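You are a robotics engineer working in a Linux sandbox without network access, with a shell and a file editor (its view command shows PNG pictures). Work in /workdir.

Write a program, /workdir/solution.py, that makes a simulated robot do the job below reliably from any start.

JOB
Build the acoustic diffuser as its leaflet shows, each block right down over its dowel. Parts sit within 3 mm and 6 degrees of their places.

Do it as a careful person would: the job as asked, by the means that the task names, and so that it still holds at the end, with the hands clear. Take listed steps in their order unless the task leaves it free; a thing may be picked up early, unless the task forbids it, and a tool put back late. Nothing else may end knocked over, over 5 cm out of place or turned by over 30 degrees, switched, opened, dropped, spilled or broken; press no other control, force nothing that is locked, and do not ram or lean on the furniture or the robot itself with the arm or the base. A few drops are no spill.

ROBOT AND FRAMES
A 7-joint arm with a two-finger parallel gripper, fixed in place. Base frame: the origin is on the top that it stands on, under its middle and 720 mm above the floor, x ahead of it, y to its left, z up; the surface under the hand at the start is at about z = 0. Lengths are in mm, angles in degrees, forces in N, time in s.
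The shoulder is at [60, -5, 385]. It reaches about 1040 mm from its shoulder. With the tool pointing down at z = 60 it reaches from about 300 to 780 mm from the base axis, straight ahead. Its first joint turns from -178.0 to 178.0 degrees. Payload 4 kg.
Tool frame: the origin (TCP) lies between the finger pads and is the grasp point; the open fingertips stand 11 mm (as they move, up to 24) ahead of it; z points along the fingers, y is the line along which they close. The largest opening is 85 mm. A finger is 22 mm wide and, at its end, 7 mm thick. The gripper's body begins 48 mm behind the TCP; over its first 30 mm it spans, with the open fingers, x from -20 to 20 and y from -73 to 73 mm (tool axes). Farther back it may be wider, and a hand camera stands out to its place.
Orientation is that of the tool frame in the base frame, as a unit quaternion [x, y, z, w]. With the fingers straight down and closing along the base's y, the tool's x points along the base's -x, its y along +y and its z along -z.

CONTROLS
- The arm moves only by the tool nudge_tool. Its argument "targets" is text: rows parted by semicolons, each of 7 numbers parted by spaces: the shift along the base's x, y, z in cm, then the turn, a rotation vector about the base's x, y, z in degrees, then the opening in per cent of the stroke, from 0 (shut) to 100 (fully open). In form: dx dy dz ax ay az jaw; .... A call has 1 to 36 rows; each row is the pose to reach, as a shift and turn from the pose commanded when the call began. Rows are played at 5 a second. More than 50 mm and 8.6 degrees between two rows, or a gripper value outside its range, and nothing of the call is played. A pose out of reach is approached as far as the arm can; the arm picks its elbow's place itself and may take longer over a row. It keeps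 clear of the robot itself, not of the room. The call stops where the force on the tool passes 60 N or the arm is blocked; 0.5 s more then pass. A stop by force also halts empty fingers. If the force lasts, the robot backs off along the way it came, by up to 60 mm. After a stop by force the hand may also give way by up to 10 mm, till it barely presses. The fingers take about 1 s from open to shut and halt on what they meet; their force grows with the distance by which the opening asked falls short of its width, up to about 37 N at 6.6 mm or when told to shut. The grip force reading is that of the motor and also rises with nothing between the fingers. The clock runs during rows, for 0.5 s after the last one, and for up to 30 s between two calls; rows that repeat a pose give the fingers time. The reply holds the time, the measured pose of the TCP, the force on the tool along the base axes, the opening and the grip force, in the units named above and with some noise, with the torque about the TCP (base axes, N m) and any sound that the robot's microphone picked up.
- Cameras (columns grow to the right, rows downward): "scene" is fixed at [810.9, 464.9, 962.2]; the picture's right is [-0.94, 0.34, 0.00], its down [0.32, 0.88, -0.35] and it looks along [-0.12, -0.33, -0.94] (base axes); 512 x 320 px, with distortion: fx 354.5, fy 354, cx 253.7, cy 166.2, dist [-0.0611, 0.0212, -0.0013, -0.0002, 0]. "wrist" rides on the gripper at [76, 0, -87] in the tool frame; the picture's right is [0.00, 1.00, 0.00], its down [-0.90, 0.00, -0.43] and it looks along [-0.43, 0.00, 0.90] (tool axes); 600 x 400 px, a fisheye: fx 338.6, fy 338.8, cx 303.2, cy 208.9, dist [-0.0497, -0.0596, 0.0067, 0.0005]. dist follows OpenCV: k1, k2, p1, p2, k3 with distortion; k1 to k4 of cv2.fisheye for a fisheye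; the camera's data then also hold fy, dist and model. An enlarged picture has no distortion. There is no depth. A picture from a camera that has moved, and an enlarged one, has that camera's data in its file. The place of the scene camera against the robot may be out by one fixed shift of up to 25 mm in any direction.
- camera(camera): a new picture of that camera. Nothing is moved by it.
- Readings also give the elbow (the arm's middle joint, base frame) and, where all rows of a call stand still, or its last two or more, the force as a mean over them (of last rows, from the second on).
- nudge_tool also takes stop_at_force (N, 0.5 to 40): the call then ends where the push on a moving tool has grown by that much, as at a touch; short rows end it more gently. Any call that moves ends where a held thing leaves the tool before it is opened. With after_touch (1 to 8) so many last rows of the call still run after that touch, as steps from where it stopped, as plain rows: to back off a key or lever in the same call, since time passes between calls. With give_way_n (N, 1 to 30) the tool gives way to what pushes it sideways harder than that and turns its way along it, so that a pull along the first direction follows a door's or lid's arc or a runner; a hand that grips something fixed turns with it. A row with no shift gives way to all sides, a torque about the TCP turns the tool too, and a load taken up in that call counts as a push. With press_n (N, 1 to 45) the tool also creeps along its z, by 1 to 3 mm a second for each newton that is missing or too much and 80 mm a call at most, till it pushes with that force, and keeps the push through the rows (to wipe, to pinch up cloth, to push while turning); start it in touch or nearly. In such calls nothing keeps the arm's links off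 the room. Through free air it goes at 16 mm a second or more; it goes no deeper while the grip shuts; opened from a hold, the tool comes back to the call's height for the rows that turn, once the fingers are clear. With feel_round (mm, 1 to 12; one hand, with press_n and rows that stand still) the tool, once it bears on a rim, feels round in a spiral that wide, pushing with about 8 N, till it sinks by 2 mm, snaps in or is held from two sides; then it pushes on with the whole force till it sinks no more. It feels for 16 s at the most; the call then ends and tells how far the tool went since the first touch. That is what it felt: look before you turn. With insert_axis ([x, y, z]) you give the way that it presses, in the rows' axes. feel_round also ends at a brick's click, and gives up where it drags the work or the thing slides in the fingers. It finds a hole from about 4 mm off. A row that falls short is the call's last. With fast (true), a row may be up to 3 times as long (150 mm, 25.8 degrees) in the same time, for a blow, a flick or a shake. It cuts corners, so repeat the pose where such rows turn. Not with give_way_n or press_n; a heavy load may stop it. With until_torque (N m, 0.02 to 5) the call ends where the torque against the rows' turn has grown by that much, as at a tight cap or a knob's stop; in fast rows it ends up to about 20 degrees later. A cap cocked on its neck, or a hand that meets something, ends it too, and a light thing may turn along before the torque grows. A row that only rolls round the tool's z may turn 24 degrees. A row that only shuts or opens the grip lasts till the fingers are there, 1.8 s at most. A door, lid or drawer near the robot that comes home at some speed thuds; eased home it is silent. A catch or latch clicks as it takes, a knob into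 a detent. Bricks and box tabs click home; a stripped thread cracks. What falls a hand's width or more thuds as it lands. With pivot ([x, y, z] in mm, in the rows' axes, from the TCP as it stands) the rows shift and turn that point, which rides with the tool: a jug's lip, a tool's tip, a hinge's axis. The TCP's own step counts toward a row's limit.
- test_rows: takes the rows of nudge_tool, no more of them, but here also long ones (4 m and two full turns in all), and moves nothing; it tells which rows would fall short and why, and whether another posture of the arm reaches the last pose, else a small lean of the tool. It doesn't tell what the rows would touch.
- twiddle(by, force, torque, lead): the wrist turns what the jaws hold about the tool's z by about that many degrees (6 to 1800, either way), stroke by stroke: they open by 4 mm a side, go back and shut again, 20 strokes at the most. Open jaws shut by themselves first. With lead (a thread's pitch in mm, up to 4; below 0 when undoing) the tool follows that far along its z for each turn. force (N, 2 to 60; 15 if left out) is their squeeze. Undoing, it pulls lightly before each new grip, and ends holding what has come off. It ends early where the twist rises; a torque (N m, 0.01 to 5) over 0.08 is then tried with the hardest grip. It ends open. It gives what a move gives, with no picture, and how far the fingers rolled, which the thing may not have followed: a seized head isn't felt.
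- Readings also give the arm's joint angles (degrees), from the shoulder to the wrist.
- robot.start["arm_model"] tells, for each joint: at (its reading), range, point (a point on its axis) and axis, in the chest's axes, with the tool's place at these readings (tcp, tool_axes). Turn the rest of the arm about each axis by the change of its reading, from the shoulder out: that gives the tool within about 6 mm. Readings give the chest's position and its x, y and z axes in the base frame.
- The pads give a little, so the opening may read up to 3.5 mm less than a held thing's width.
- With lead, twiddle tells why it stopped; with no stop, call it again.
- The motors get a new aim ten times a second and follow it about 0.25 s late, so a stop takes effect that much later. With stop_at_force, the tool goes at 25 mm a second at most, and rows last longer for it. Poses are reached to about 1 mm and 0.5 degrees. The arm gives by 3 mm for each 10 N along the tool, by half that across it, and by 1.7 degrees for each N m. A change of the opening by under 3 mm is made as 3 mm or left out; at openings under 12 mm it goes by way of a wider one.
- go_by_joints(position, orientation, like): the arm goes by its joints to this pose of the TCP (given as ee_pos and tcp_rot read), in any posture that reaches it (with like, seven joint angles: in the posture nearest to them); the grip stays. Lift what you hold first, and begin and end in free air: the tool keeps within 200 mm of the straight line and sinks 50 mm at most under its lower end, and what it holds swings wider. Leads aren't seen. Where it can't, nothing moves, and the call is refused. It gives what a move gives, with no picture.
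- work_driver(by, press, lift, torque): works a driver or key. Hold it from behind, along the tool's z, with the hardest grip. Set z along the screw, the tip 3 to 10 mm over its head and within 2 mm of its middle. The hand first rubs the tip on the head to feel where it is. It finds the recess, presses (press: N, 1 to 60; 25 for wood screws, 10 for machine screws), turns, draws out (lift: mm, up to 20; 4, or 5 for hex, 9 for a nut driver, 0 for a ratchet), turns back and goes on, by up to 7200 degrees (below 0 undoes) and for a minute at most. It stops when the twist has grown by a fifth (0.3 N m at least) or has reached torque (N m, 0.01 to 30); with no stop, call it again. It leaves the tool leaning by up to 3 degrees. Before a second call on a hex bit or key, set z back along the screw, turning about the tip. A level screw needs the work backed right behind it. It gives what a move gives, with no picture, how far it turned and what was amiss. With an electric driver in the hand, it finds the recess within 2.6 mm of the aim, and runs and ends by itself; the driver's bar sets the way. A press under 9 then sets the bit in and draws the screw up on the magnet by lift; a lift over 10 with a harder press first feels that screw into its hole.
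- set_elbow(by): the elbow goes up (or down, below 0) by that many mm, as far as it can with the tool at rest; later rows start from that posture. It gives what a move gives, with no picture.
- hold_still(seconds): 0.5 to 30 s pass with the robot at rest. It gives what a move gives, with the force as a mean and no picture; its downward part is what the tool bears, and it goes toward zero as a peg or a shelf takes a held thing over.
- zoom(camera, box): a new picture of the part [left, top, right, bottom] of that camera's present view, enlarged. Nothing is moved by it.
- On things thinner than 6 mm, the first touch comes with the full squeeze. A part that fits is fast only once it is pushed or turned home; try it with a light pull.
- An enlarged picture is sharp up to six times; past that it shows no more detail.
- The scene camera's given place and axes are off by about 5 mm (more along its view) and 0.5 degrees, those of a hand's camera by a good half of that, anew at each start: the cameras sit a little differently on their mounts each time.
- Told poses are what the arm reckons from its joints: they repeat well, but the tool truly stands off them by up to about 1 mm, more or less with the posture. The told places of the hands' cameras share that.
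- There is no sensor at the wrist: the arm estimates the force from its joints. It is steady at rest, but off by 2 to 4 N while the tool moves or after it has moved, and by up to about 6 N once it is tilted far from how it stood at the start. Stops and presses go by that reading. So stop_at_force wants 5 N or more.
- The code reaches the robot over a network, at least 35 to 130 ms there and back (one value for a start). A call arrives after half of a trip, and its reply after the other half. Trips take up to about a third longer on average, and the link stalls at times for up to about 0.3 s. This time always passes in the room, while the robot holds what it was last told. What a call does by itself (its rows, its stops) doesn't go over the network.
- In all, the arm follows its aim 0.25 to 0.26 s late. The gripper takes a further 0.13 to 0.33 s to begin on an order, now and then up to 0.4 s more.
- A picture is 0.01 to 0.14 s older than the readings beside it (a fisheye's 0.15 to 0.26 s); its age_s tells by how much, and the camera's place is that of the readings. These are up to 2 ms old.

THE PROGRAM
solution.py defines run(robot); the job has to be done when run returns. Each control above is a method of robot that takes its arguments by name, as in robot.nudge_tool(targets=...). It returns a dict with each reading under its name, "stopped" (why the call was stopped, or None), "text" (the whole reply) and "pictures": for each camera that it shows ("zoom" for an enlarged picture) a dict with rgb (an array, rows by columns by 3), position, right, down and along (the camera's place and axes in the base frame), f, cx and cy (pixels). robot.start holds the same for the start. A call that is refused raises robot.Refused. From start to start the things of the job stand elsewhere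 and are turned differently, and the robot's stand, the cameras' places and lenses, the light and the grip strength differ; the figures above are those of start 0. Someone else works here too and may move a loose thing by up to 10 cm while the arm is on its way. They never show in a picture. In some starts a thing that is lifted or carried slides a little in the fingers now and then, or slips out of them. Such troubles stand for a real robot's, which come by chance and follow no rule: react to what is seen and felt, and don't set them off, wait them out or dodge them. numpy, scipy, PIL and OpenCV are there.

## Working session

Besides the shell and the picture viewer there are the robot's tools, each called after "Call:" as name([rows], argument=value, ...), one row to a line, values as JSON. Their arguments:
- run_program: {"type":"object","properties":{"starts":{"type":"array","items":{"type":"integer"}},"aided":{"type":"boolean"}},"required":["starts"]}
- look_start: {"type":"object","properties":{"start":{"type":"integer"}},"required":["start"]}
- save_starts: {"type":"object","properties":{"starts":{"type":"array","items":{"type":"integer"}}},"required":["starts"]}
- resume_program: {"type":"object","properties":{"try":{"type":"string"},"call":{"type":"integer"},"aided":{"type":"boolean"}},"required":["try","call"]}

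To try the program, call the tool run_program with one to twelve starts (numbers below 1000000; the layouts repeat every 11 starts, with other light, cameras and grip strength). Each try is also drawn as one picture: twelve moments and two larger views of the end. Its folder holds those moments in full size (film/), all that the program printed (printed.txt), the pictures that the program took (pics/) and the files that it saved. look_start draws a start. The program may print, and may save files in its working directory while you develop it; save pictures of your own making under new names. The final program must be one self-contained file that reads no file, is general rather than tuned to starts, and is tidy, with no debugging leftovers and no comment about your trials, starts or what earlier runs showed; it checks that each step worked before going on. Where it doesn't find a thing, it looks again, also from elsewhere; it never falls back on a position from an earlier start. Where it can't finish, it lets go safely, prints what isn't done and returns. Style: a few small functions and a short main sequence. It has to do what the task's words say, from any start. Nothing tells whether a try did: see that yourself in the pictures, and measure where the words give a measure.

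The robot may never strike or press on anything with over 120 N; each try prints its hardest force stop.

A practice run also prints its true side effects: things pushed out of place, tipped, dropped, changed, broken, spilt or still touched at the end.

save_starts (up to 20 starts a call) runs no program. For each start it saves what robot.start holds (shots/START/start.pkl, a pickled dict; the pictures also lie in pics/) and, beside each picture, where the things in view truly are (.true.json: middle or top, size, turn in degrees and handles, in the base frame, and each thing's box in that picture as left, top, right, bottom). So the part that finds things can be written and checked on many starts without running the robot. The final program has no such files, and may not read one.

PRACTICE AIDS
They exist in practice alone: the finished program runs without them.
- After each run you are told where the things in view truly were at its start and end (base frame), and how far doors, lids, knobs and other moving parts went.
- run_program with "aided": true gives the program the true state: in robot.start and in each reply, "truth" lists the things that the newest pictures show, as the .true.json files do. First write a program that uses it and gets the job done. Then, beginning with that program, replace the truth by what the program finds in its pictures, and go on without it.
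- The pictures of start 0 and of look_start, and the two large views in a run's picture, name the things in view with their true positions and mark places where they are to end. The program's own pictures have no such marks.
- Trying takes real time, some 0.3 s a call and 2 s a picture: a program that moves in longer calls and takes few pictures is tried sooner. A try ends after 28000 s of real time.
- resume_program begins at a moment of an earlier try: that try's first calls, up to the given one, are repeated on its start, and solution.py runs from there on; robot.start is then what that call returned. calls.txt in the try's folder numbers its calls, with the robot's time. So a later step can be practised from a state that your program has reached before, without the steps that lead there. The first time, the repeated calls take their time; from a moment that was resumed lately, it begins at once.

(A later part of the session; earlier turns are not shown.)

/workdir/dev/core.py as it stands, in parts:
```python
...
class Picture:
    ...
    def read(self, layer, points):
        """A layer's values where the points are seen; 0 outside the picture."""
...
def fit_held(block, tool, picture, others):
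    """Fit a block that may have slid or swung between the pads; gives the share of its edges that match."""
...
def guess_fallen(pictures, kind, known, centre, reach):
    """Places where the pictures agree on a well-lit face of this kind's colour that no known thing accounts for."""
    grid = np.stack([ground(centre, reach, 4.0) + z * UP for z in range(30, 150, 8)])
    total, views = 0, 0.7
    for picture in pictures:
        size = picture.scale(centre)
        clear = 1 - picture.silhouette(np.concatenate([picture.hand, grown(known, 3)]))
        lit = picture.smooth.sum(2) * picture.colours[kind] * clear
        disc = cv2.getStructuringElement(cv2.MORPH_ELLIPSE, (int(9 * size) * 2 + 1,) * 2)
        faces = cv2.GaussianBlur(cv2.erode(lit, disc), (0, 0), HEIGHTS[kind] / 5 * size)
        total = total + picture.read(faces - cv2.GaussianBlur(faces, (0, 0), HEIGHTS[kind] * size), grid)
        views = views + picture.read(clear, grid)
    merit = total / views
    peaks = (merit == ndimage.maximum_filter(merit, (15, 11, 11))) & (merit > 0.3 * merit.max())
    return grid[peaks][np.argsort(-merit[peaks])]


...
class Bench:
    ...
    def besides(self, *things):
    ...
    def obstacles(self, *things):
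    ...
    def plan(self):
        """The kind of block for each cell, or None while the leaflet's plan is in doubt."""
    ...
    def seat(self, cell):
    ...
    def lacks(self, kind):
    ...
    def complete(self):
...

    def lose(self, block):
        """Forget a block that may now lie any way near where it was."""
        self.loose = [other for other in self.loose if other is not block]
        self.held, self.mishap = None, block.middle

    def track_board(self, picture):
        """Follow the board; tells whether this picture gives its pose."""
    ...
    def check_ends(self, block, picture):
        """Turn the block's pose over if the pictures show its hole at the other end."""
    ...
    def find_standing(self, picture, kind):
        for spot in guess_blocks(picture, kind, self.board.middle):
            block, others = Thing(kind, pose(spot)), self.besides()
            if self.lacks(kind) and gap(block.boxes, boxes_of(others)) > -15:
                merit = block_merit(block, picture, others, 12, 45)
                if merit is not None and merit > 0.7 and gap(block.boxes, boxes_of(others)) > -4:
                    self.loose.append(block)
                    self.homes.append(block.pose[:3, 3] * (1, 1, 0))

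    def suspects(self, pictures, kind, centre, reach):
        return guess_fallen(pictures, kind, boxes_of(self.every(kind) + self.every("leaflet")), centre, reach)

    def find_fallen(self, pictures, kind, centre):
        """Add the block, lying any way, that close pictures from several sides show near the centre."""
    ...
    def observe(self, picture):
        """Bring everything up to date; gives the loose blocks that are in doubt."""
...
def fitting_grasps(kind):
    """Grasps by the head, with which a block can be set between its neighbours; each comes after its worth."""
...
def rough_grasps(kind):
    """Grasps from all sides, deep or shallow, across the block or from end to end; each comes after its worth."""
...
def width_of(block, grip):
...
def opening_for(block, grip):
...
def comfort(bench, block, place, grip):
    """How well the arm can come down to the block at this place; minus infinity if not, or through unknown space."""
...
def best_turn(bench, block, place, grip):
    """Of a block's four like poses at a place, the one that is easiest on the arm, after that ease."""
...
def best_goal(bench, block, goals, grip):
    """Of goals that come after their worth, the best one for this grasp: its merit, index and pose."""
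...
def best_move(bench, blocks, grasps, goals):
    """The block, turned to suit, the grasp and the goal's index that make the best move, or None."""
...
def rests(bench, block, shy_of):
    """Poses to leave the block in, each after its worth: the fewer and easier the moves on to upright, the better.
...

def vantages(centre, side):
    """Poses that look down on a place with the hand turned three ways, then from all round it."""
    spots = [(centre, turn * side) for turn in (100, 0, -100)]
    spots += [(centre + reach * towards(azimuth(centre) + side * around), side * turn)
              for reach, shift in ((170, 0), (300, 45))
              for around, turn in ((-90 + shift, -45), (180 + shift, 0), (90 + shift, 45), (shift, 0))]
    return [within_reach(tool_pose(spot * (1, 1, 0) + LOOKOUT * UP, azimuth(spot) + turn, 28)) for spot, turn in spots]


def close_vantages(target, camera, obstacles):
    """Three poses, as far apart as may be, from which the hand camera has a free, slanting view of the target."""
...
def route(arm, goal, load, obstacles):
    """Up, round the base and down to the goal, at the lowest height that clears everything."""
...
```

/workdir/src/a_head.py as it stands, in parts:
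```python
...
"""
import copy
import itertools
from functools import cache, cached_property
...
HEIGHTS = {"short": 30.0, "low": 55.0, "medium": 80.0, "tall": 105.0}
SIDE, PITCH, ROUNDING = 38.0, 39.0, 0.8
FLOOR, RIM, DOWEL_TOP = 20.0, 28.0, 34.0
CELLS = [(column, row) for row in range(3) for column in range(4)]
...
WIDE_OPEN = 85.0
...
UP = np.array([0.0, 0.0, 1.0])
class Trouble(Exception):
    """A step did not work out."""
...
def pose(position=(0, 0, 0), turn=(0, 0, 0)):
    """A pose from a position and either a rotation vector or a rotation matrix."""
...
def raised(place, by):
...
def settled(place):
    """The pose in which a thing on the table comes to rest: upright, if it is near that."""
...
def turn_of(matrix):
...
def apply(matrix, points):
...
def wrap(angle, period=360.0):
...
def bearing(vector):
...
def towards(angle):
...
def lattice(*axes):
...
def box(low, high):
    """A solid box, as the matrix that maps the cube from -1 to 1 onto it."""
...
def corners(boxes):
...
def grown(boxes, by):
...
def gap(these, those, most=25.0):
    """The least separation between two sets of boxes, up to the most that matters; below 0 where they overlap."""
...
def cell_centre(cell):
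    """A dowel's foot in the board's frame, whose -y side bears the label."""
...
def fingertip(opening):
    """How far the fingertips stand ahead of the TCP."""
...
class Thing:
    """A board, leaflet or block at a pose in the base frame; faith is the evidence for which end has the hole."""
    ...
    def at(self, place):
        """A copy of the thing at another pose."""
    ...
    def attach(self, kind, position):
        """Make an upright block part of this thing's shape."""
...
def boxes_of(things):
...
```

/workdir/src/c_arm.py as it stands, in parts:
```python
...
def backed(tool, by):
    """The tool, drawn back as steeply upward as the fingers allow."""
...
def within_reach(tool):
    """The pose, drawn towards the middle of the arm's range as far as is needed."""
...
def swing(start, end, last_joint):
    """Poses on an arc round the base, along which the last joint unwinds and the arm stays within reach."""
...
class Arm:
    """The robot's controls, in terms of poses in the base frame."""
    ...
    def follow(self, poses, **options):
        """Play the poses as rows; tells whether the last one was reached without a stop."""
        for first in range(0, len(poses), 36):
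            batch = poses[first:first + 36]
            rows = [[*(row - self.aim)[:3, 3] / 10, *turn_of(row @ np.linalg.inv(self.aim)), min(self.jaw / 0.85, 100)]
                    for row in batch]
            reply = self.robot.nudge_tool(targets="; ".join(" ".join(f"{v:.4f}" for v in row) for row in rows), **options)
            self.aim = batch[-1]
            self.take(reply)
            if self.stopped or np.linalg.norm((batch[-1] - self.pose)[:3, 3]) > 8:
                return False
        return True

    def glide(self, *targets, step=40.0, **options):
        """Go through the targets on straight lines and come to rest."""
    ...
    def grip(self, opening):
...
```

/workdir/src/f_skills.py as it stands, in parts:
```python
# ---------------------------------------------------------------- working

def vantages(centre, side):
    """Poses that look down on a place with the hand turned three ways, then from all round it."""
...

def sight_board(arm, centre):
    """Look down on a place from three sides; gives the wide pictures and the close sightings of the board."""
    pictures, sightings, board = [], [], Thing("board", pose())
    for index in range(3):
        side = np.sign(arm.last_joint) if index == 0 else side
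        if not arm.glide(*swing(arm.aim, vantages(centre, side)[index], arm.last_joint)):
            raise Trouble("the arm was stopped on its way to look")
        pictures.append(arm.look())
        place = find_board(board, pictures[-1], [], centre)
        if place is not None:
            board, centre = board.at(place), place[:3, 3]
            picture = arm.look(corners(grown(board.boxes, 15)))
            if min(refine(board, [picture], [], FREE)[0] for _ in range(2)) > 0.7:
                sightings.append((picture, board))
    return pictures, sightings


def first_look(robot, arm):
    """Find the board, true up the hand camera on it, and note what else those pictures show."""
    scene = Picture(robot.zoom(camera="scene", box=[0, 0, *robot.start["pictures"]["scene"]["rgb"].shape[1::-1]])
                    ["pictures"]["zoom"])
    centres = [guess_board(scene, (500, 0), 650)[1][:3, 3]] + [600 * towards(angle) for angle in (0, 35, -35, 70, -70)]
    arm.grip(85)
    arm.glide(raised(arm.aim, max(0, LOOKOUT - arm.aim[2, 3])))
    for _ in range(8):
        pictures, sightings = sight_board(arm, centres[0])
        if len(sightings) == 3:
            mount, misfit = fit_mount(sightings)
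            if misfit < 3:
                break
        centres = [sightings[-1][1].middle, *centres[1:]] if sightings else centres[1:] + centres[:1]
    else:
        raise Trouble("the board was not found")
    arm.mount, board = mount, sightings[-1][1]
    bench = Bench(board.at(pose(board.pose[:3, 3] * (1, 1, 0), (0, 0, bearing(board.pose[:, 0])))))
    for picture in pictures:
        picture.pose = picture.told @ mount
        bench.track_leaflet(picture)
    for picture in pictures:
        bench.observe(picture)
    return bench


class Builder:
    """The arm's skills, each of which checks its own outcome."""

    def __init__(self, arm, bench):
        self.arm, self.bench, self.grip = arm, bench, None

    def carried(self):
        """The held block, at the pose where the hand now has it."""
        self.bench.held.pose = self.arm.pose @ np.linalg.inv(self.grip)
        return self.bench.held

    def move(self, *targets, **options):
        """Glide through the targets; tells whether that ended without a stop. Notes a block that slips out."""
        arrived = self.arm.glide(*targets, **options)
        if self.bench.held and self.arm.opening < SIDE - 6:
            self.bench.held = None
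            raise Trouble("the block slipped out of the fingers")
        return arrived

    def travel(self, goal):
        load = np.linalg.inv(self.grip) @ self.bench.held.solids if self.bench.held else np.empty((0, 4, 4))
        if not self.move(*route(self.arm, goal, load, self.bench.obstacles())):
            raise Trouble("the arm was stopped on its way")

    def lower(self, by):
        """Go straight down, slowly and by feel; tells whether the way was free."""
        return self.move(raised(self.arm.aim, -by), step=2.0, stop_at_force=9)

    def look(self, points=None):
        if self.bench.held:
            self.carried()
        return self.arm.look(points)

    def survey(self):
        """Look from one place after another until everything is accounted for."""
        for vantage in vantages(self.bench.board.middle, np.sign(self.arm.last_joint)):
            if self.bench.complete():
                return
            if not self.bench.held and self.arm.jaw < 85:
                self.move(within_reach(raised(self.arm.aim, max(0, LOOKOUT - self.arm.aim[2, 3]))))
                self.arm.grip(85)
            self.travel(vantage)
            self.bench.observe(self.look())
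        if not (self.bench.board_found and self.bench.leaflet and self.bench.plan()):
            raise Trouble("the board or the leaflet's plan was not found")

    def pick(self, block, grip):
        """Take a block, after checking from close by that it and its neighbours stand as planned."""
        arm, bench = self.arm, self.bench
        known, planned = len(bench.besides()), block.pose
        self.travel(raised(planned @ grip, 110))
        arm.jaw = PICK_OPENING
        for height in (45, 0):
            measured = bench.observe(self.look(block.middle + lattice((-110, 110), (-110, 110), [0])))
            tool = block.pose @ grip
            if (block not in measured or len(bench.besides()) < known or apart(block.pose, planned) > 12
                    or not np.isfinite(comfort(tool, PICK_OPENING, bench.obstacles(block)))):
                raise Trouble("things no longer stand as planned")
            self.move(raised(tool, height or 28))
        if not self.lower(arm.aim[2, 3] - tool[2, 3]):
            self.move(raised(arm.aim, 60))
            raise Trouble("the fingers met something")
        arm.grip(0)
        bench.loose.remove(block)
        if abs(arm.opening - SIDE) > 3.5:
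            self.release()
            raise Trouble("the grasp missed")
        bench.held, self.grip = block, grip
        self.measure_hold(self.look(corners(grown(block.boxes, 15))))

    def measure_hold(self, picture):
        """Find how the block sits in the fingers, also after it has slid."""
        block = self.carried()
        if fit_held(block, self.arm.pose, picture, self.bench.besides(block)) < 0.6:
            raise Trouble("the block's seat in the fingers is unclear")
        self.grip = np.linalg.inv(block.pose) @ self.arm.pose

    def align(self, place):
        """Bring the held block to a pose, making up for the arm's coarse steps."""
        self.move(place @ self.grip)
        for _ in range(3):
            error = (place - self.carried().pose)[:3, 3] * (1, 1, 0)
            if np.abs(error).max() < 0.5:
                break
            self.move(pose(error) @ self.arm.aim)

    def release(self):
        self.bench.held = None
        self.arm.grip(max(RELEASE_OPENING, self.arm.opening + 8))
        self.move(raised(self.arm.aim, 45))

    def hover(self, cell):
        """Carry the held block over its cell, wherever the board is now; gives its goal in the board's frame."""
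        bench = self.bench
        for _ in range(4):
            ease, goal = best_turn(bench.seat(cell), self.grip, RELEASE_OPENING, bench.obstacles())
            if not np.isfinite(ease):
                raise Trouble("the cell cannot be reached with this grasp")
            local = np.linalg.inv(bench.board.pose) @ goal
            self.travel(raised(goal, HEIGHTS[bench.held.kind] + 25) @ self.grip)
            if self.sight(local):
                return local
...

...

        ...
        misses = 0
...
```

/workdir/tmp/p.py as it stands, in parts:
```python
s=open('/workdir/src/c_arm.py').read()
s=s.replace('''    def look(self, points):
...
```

```bash
cd /workdir && python3 - <<'E'
s=open('src/f_skills.py').read()
head=s[s.index("def sight_board"):s.index("class Builder")]
head=head.replace("arm.grip(85)","arm.grip(WIDE_OPEN)").replace("board.at(pose(board.pose[:3, 3] * (1, 1, 0), (0, 0, bearing(board.pose[:, 0]))))","board.at(settled(board.pose))")
head=head.replace('''    pictures, sightings, board = [], [], Thing("board", pose())
    for index in range(3):
        side = np.sign(arm.last_joint) if index == 0 else side
        if not arm.glide(*swing(arm.aim, vantages(centre, side)[index], arm.last_joint)):
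            raise Trouble("the arm was stopped on its way to look")
''','''    pictures, sightings, board, last_joint = [], [], Thing("board", pose()), arm.last_joint
    for index in range(3):
        arm.glide(*swing(arm.aim, vantages(centre, last_joint)[index], arm.last_joint))
''')
body='''class Builder:
    """The arm's skills, each of which checks its own outcome."""

    def __init__(self, arm, bench):
        self.arm, self.bench, self.grip = arm, bench, None

    def carried(self):
        """The held block, at the pose where the hand now has it."""
        self.bench.held.pose = self.arm.pose @ np.linalg.inv(self.grip)
        return self.bench.held

    def move(self, *targets, **options):
        """Glide through the targets; tells whether that ended without a stop. Notes a block that slips out."""
        arrived = self.arm.glide(*targets, **options)
        if self.bench.held and self.arm.opening < width_of(self.bench.held, self.grip) - 6:
            self.bench.lose(self.release())
            raise Trouble("the block slipped out of the fingers")
        return arrived

    def feel(self, target):
        """Go slowly, and only as far as a touch; tells whether the way was free."""
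        return self.move(target, step=2.0, stop_at_force=9)

    def approach(self, goal):
        """Go over everything else to the goal; tells whether the arm got there."""
        load = np.linalg.inv(self.grip) @ self.bench.held.solids if self.bench.held else np.empty((0, 4, 4))
        return self.move(*route(self.arm, goal, load, self.bench.obstacles()))

    def travel(self, goal):
        if not self.approach(goal):
            self.bench.shunned.append(goal)
            raise Trouble("the arm was stopped on its way")

    def look(self, points=None):
        if self.bench.held:
            self.carried()
        return self.arm.look(points)

    def view(self, vantage, points=None):
        """A picture from the vantage, or from as near it as the arm gets."""
        if not self.bench.held and self.arm.jaw < WIDE_OPEN:
            self.move(within_reach(raised(self.arm.aim, max(0, 200 - self.arm.aim[2, 3]))))
            self.arm.jaw = WIDE_OPEN
        self.approach(vantage)
        return self.look(points)

    def seek(self, kind, pictures, centre, visited):
        """Take a close look at whatever in the pictures might be a fallen block of this kind."""
        for face in self.bench.suspects(pictures, kind, centre, 400)[:3]:
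            if self.bench.lacks(kind) and all(np.linalg.norm((face - other)[:2]) > 25 for other in visited):
                visited.append(face)
                around = corners(pose(face) @ box((-85, -85, -50), (85, 85, 20)))
                close = [self.view(vantage, around)
                         for vantage in close_vantages(face, self.arm.camera, self.bench.obstacles())]
                if len(close) > 1:
                    self.bench.find_fallen(close, kind, face)

    def survey(self):
        """Look from one place after another until everything is accounted for."""
        bench, pictures, visited = self.bench, [], {kind: [] for kind in HEIGHTS}
        centre = bench.board.middle if bench.mishap is None else bench.mishap
        for vantage in vantages(centre, self.arm.last_joint):
            if bench.complete():
                bench.mishap = None
                return
            pictures.append(self.view(vantage))
            bench.observe(pictures[-1])
            if len(pictures) % 4 == 3 and (len(pictures) > 3 or bench.mishap is not None):
                for kind in filter(bench.lacks, HEIGHTS):
                    self.seek(kind, pictures, centre, visited[kind])
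        if not (bench.board_found and bench.leaflet and bench.plan()):
            bench.mishap = None
            raise Trouble("the board or the leaflet's plan was not found")

    def close_in(self, block, grip):
        """Bring the open fingers round a block, checking from close by that all still stands as planned."""
        bench, known, planned = self.bench, len(self.bench.besides()), block.pose
        self.travel(backed(planned @ grip, 110))
        self.arm.jaw = opening_for(block, grip)
        for height in (45, 28):
            doubted = bench.observe(self.look(block.middle + lattice((-110, 110), (-110, 110), [0])))
            if (len(bench.besides()) < known or block not in bench.loose or np.abs(block.pose - planned).max() > 12
                    or comfort(bench, block, block.pose, grip) == -np.inf):
                raise Trouble("things no longer stand as planned")
            self.move(backed(block.pose @ grip, height))
        return block not in doubted and self.feel(block.pose @ grip)

    def pick(self, block, grip):
        """Take a block and measure how it sits in the fingers."""
        arm, bench = self.arm, self.bench
        if self.close_in(block, grip):
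            arm.grip(0)
            bench.loose.remove(block)
            bench.held, self.grip = block, grip
            if abs(arm.opening - width_of(block, grip)) < 3.5 and self.measure_hold():
                return
            self.release()
        bench.shunned.append(arm.aim)
        bench.lose(block)
        self.move(backed(arm.aim, 60))
        raise Trouble("the grasp missed")

    def measure_hold(self, picture=None):
        """Find how the block sits in the fingers, also after it has slid; tells whether that is clear."""
        block = self.carried()
        picture = picture or self.look(corners(grown(block.boxes, 20)))
        clear = fit_held(block, self.arm.pose, picture, self.bench.besides(block)) > 0.6
        if clear:
            self.grip = np.linalg.inv(block.pose) @ self.arm.pose
        return clear

    def release(self):
        """Open the fingers and draw them clear; gives the block that they held."""
        block, self.bench.held = self.carried(), None
        self.arm.grip(min(max(opening_for(block, self.grip), self.arm.opening + 8), WIDE_OPEN))
        self.move(backed(self.arm.aim, 45))
        return block

    def align(self, place):
        """Bring the held block to a pose, making up for the arm's coarse steps."""
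        self.move(place @ self.grip)
        for _ in range(3):
            error = (place - self.carried().pose)[:3, 3] * (1, 1, 0)
            if np.abs(error).max() < 0.5:
                break
            self.move(pose(error) @ self.arm.aim)

    def sight(self, local):
        """Measure the held block and the board in one picture; tells whether the board is about where it was."""
        board, height = self.bench.board, HEIGHTS[self.bench.held.kind]
        picture, expected = self.look(corners(grown(board.boxes, 5))), board.pose @ local
        if not self.measure_hold(picture) or apply(self.grip, fingertip(SIDE) * UP)[0, 2] > height - 5:
            raise Trouble("the block has slid too far in the fingers")
        return self.bench.track_board(picture) and np.abs(board.pose @ local - expected).max() < 12

    def hover(self, cell):
        """Carry the held block over its cell, wherever the board is now; gives its goal in the board's frame."""
        bench = self.bench
        for _ in range(4):
            ease, goal = best_turn(bench, bench.held, bench.seat(cell), self.grip)
            if ease == -np.inf:
                raise Trouble("the cell cannot be reached with this grasp")
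            local = np.linalg.inv(bench.board.pose) @ goal
            self.travel(raised(goal, HEIGHTS[bench.held.kind] + 25) @ self.grip)
            if self.sight(local):
                return local
            self.survey()
        raise Trouble("the board cannot be measured")

    def insert(self, cell):
        """Bring the held block right down over the cell's dowel; tells whether it got there."""
        bench, local = self.bench, self.hover(cell)
        over_dowel = DOWEL_TOP - FLOOR + 5
        height = max([over_dowel] + [HEIGHTS[kind] + 5 for near, kind in bench.placed.items()
                                     if np.abs(np.subtract(near, cell)).max() == 1])
        self.move(bench.board.pose @ raised(local, height) @ self.grip)
        misses = 0
        while height > 2.5 and misses < 8 and self.sight(local):
            dither = 0.7 * np.sqrt(max(misses - 1, 0)) * towards(137 * misses)
            self.align(bench.board.pose @ local @ pose(dither + height * UP))
            free = self.feel(raised(self.arm.aim, (over_dowel if height > over_dowel + 5 else -4) - height))
            height = self.carried().pose[2, 3] - bench.seat(cell)[2, 3]
            if height > 2.5 and not free:
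                misses, height = misses + 1, height + 4
                self.move(raised(self.arm.pose, 4))
        return height <= 2.5

    def fit(self, cell):
        """Set the held block in its cell, let go of it, and see that it sits there."""
        bench = self.bench
        if not self.insert(cell):
            raise Trouble("the block does not go over its dowel")
        block = self.release()
        bench.loose.append(block)
        if block in bench.observe(self.look(corners(grown(bench.board.boxes, 5)))) or not bench.admit(block):
            bench.lose(block)
            raise Trouble("the block does not sit in its cell")

    def set_down(self, shy_of=()):
        """Leave the held block on a free spot of the table, as near upright as the grasp allows."""
        bench, block = self.bench, self.bench.held
        goal = best_goal(bench, block, rests(bench, block, shy_of), self.grip)[2]
        if goal is None:
            raise Trouble("there is no free spot for the block")
        self.travel(raised(goal, 110) @ self.grip)
        clear = self.measure_hold()
        bench.observe(self.look())
        if comfort(bench, block, goal, self.grip) == -np.inf or gap(goal @ block.solids, boxes_of(bench.besides(block))) < 6:
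            raise Trouble("the spot is no longer free")
        self.move(raised(goal, 20) @ self.grip)
        self.feel(raised(self.arm.aim, -30))
        self.release()
        block.pose = settled(goal)
        bench.loose.append(block)
        if not clear:
            bench.lose(block)

    def make_way(self, blocks, wanted):
        """Bring one of the blocks into a handier pose or, if none can be grasped, clear the wanted things' surroundings."""
        bench = self.bench
        distances = {block: gap(block.boxes, boxes_of(wanted), 90) for block in bench.loose if block not in blocks}
        for block in blocks + sorted((block for block in distances if distances[block] < 90), key=distances.get):
            shy_of = [] if block in blocks else wanted
            move = best_move(bench, [block], rough_grasps(block.kind), rests(bench, block, shy_of))
            if move:
                self.pick(*move[:2])
                return self.set_down(shy_of)
        raise Trouble("no block can be grasped")

    def advance(self, kind):
        """Take the next step towards setting one more block of this kind."""
        bench = self.bench
        self.survey()
        if bench.held:
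            return self.set_down()
        blocks = bench.on_board() or [block for block in bench.loose if block.kind == kind]
        if not blocks:
            raise Trouble(f"no {kind} block is to be seen")
        cells, grasps = bench.free_cells(kind), fitting_grasps(kind)
        seats = [(0, bench.seat(cell)) for cell in cells]
        move = best_move(bench, [block for block in blocks if block.kind == kind], grasps, seats)
        if move:
            self.pick(*move[:2])
            self.fit(cells[move[2]])
        elif bench.on_board() or any(best_goal(bench, blocks[0], seats, grip)[0] > -np.inf for _, grip in grasps):
            self.make_way(blocks, blocks)
        else:
            self.make_way([], [bench.board])

    def withdraw(self):
        """Leave nothing in the hand and take it well clear of the work."""
        for _ in range(3):
            with contextlib.suppress(Trouble):
                if self.bench.held:
                    self.set_down()
        with contextlib.suppress(Trouble):
            if self.bench.held:
                self.feel(raised(self.arm.aim, -corners(self.carried().boxes)[:, 2].min() - 10))
                self.release()
        return self.view(vantages(self.bench.board.middle, 1)[1])


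'''
open('src/f_skills.py','w').write("# ---------------------------------------------------------------- working\n\n"+head+body)

s=open('src/e_plan.py').read()
s=s.replace('''def vantages(centre, side):
    """Poses that look down on a place with the hand turned three ways, then from all round it."""
''','''def vantages(centre, last_joint):
    """Poses that look down on a place with the hand turned three ways, then from all round it."""
    side = 1 if last_joint > 0 else -1
''')
open('src/e_plan.py','w').write(s)

s=open('src/a_head.py').read()
s=s.replace("import copy\n","import contextlib\nimport copy\n")
open('src/a_head.py','w').write(s)

s=open('src/d_bench.py').read()
s=s.replace('''    def lose(self, block):''','''    def free_cells(self, kind):
        return [cell for cell, wanted in self.plan().items() if wanted == kind and cell not in self.placed]

    def on_board(self):
        """The loose blocks that lie on the board."""
        above = self.board.pose @ box((-80, -66, 0), (80, 70, 300))[None]
        return [block for block in self.loose if gap(block.boxes, above) < 0]

    def admit(self, block):
        """Count a loose block as placed if it sits right down in a free cell of its kind; tells whether it does."""
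        for cell in self.free_cells(block.kind):
            error = np.linalg.inv(self.seat(cell)) @ block.pose
            if np.abs(error[:3, 3]).max() < 2.8 and error[2, 2] > 0.998 and abs(wrap(bearing(error[:, 0]), 90)) < 4:
                self.loose.remove(block)
                self.placed[cell] = block.kind
                self.board.attach(block.kind, cell_centre(cell))
                return True
        return False

    def lose(self, block):''')
s=s.replace("        self.held, self.mishap = None, block.middle\n","        self.mishap = block.middle\n")
s=s.replace('''                self.loose.append(block)
                for picture in pictures:
                    self.check_ends(block, picture)
                return
''','''                block.pose = settled(block.pose) if block.standing else block.pose
                self.loose.append(block)
                for picture in pictures:
                    self.check_ends(block, picture)
                return self.plan() and self.admit(block)
''')
open('src/d_bench.py','w').write(s)

s=open('src/b_vision.py').read()
s=s.replace("    merit = total / views\n","    merit = total / views * np.exp(-np.sum((grid - centre)[..., :2] ** 2, axis=-1) / reach ** 2)\n")
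open('src/b_vision.py','w').write(s)

s=open('src/c_arm.py').read()
s=s.replace('''            if self.stopped or np.linalg.norm((batch[-1] - self.pose)[:3, 3]) > 8:
''','''            miss = np.linalg.inv(batch[-1]) @ self.pose
            if self.stopped or np.linalg.norm(miss[:3, 3]) > 8 or np.linalg.norm(turn_of(miss)) > 4:
''')
open('src/c_arm.py','w').write(s)
E
cat > src/g_main.py <<'E'
# ---------------------------------------------------------------- the job

def build_step(builder, kind):
    """Set the three blocks of one of the leaflet's steps, going on after troubles unless one keeps coming back."""
    outcomes = []
    while builder.bench.free_cells(kind):
        try:
            outcomes.append(builder.advance(kind))
        except Trouble as trouble:
            outcomes.append(str(trouble))
            if outcomes[-5:].count(str(trouble)) == 5:
                raise
        if len(outcomes) > 45:
            raise Trouble("too many attempts came to nothing")


def run(robot):
    arm = Arm(robot)
    try:
        builder = Builder(arm, first_look(robot, arm))
    except Trouble as trouble:
        return print(f"Not done, no block is set: {trouble}.")
    try:
        builder.survey()
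        for kind in HEIGHTS:
            build_step(builder, kind)
    except Trouble as trouble:
        print(f"Not done, {len(CELLS) - len(builder.bench.placed)} blocks are not set: {trouble}.")
    if not builder.bench.track_board(builder.withdraw()):
        print("The last look does not show the diffuser as it was built.")
E
cat src/[a-z]_*.py > dev/core.py; sed -i 's/fit_held(h,last,p,b.besides(b.held),r\[.tool.\]) if.*/fit_held(h,r["tool"],p,b.besides(b.held))/' tmp/t10.py; time python3 tmp/t10.py 013_start11 013_start12 013_start13 013_start15 013_start16 013_start20 012_start7
```

```text
(False, 0) 131 match p10 0.89 tilt err p50/p90/max [0.29 0.57 0.97] z [-1.39 -0.43  0.41] chg p80 [0.45 0.39 0.74 0.08 0.33 0.07]
(False, 8) 56 match p10 0.89 tilt err p50/p90/max [0.31 0.58 0.85] z [-0.96 -0.17  0.55] chg p80 [0.44 0.42 0.67 0.11 0.29 0.08]
(False, 15) 31 match p10 0.85 tilt err p50/p90/max [0.28 0.43 0.56] z [-1.   -0.14  0.62] chg p80 [0.49 0.5  0.48 0.05 0.19 0.06]
(False, 20) 4 match p10 0.95 tilt err p50/p90/max [0.17 0.29 0.34] z [-0.57 -0.29  0.23] chg p80 [0.18 0.39 0.66 0.02 0.05 0.04]
(True, 0) 30 match p10 0.91 tilt err p50/p90/max [0.7  0.9  4.08] z [-0.41  0.19  0.7 ] chg p80 [0.5  0.48 0.38 0.04 0.76 0.07]
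(True, 8) 13 match p10 0.93 tilt err p50/p90/max [0.39 0.75 0.78] z [-0.07  0.3   0.65] chg p80 [0.28 0.31 0.73 0.07 1.02 0.09]
(True, 15) 29 match p10 0.88 tilt err p50/p90/max [0.48 0.76 1.13] z [-0.48  0.22  0.83] chg p80 [0.46 0.49 0.6  0.05 0.51 0.09]
(True, 20) 5 match p10 0.86 tilt err p50/p90/max [0.59 0.75 0.84] z [-0.31  0.08  4.45] chg p80 [2.58 0.92 6.48 0.02 2.23 0.04]
(True, 25) 8 match p10 0.81 tilt err p50/p90/max [0.36 1.46 1.85] z [-0.84  0.01  1.16] chg p80 [0.62 0.66 0.65 0.02 1.43 0.09]
start12 32 short 0 m 0.80 tilt 5.1/1 [5.58 1.51 6.37] [ 7.6   1.48  6.58 -0.06 -5.21 -0.04]
start13 85 short 25 m 0.76 tilt 2.8/1 [-0.51 -0.08  0.67] [ 0.97  0.33 -0.26 -0.03 -2.97  0.09]
start15 69 short 20 m 0.77 tilt 4.2/5 [3.98 0.4  5.5 ] [ 4.44  1.05 -9.87 -0.01 -4.95  0.05]
real	1m27.943s
user	2m12.887s
sys	0m7.968s
```

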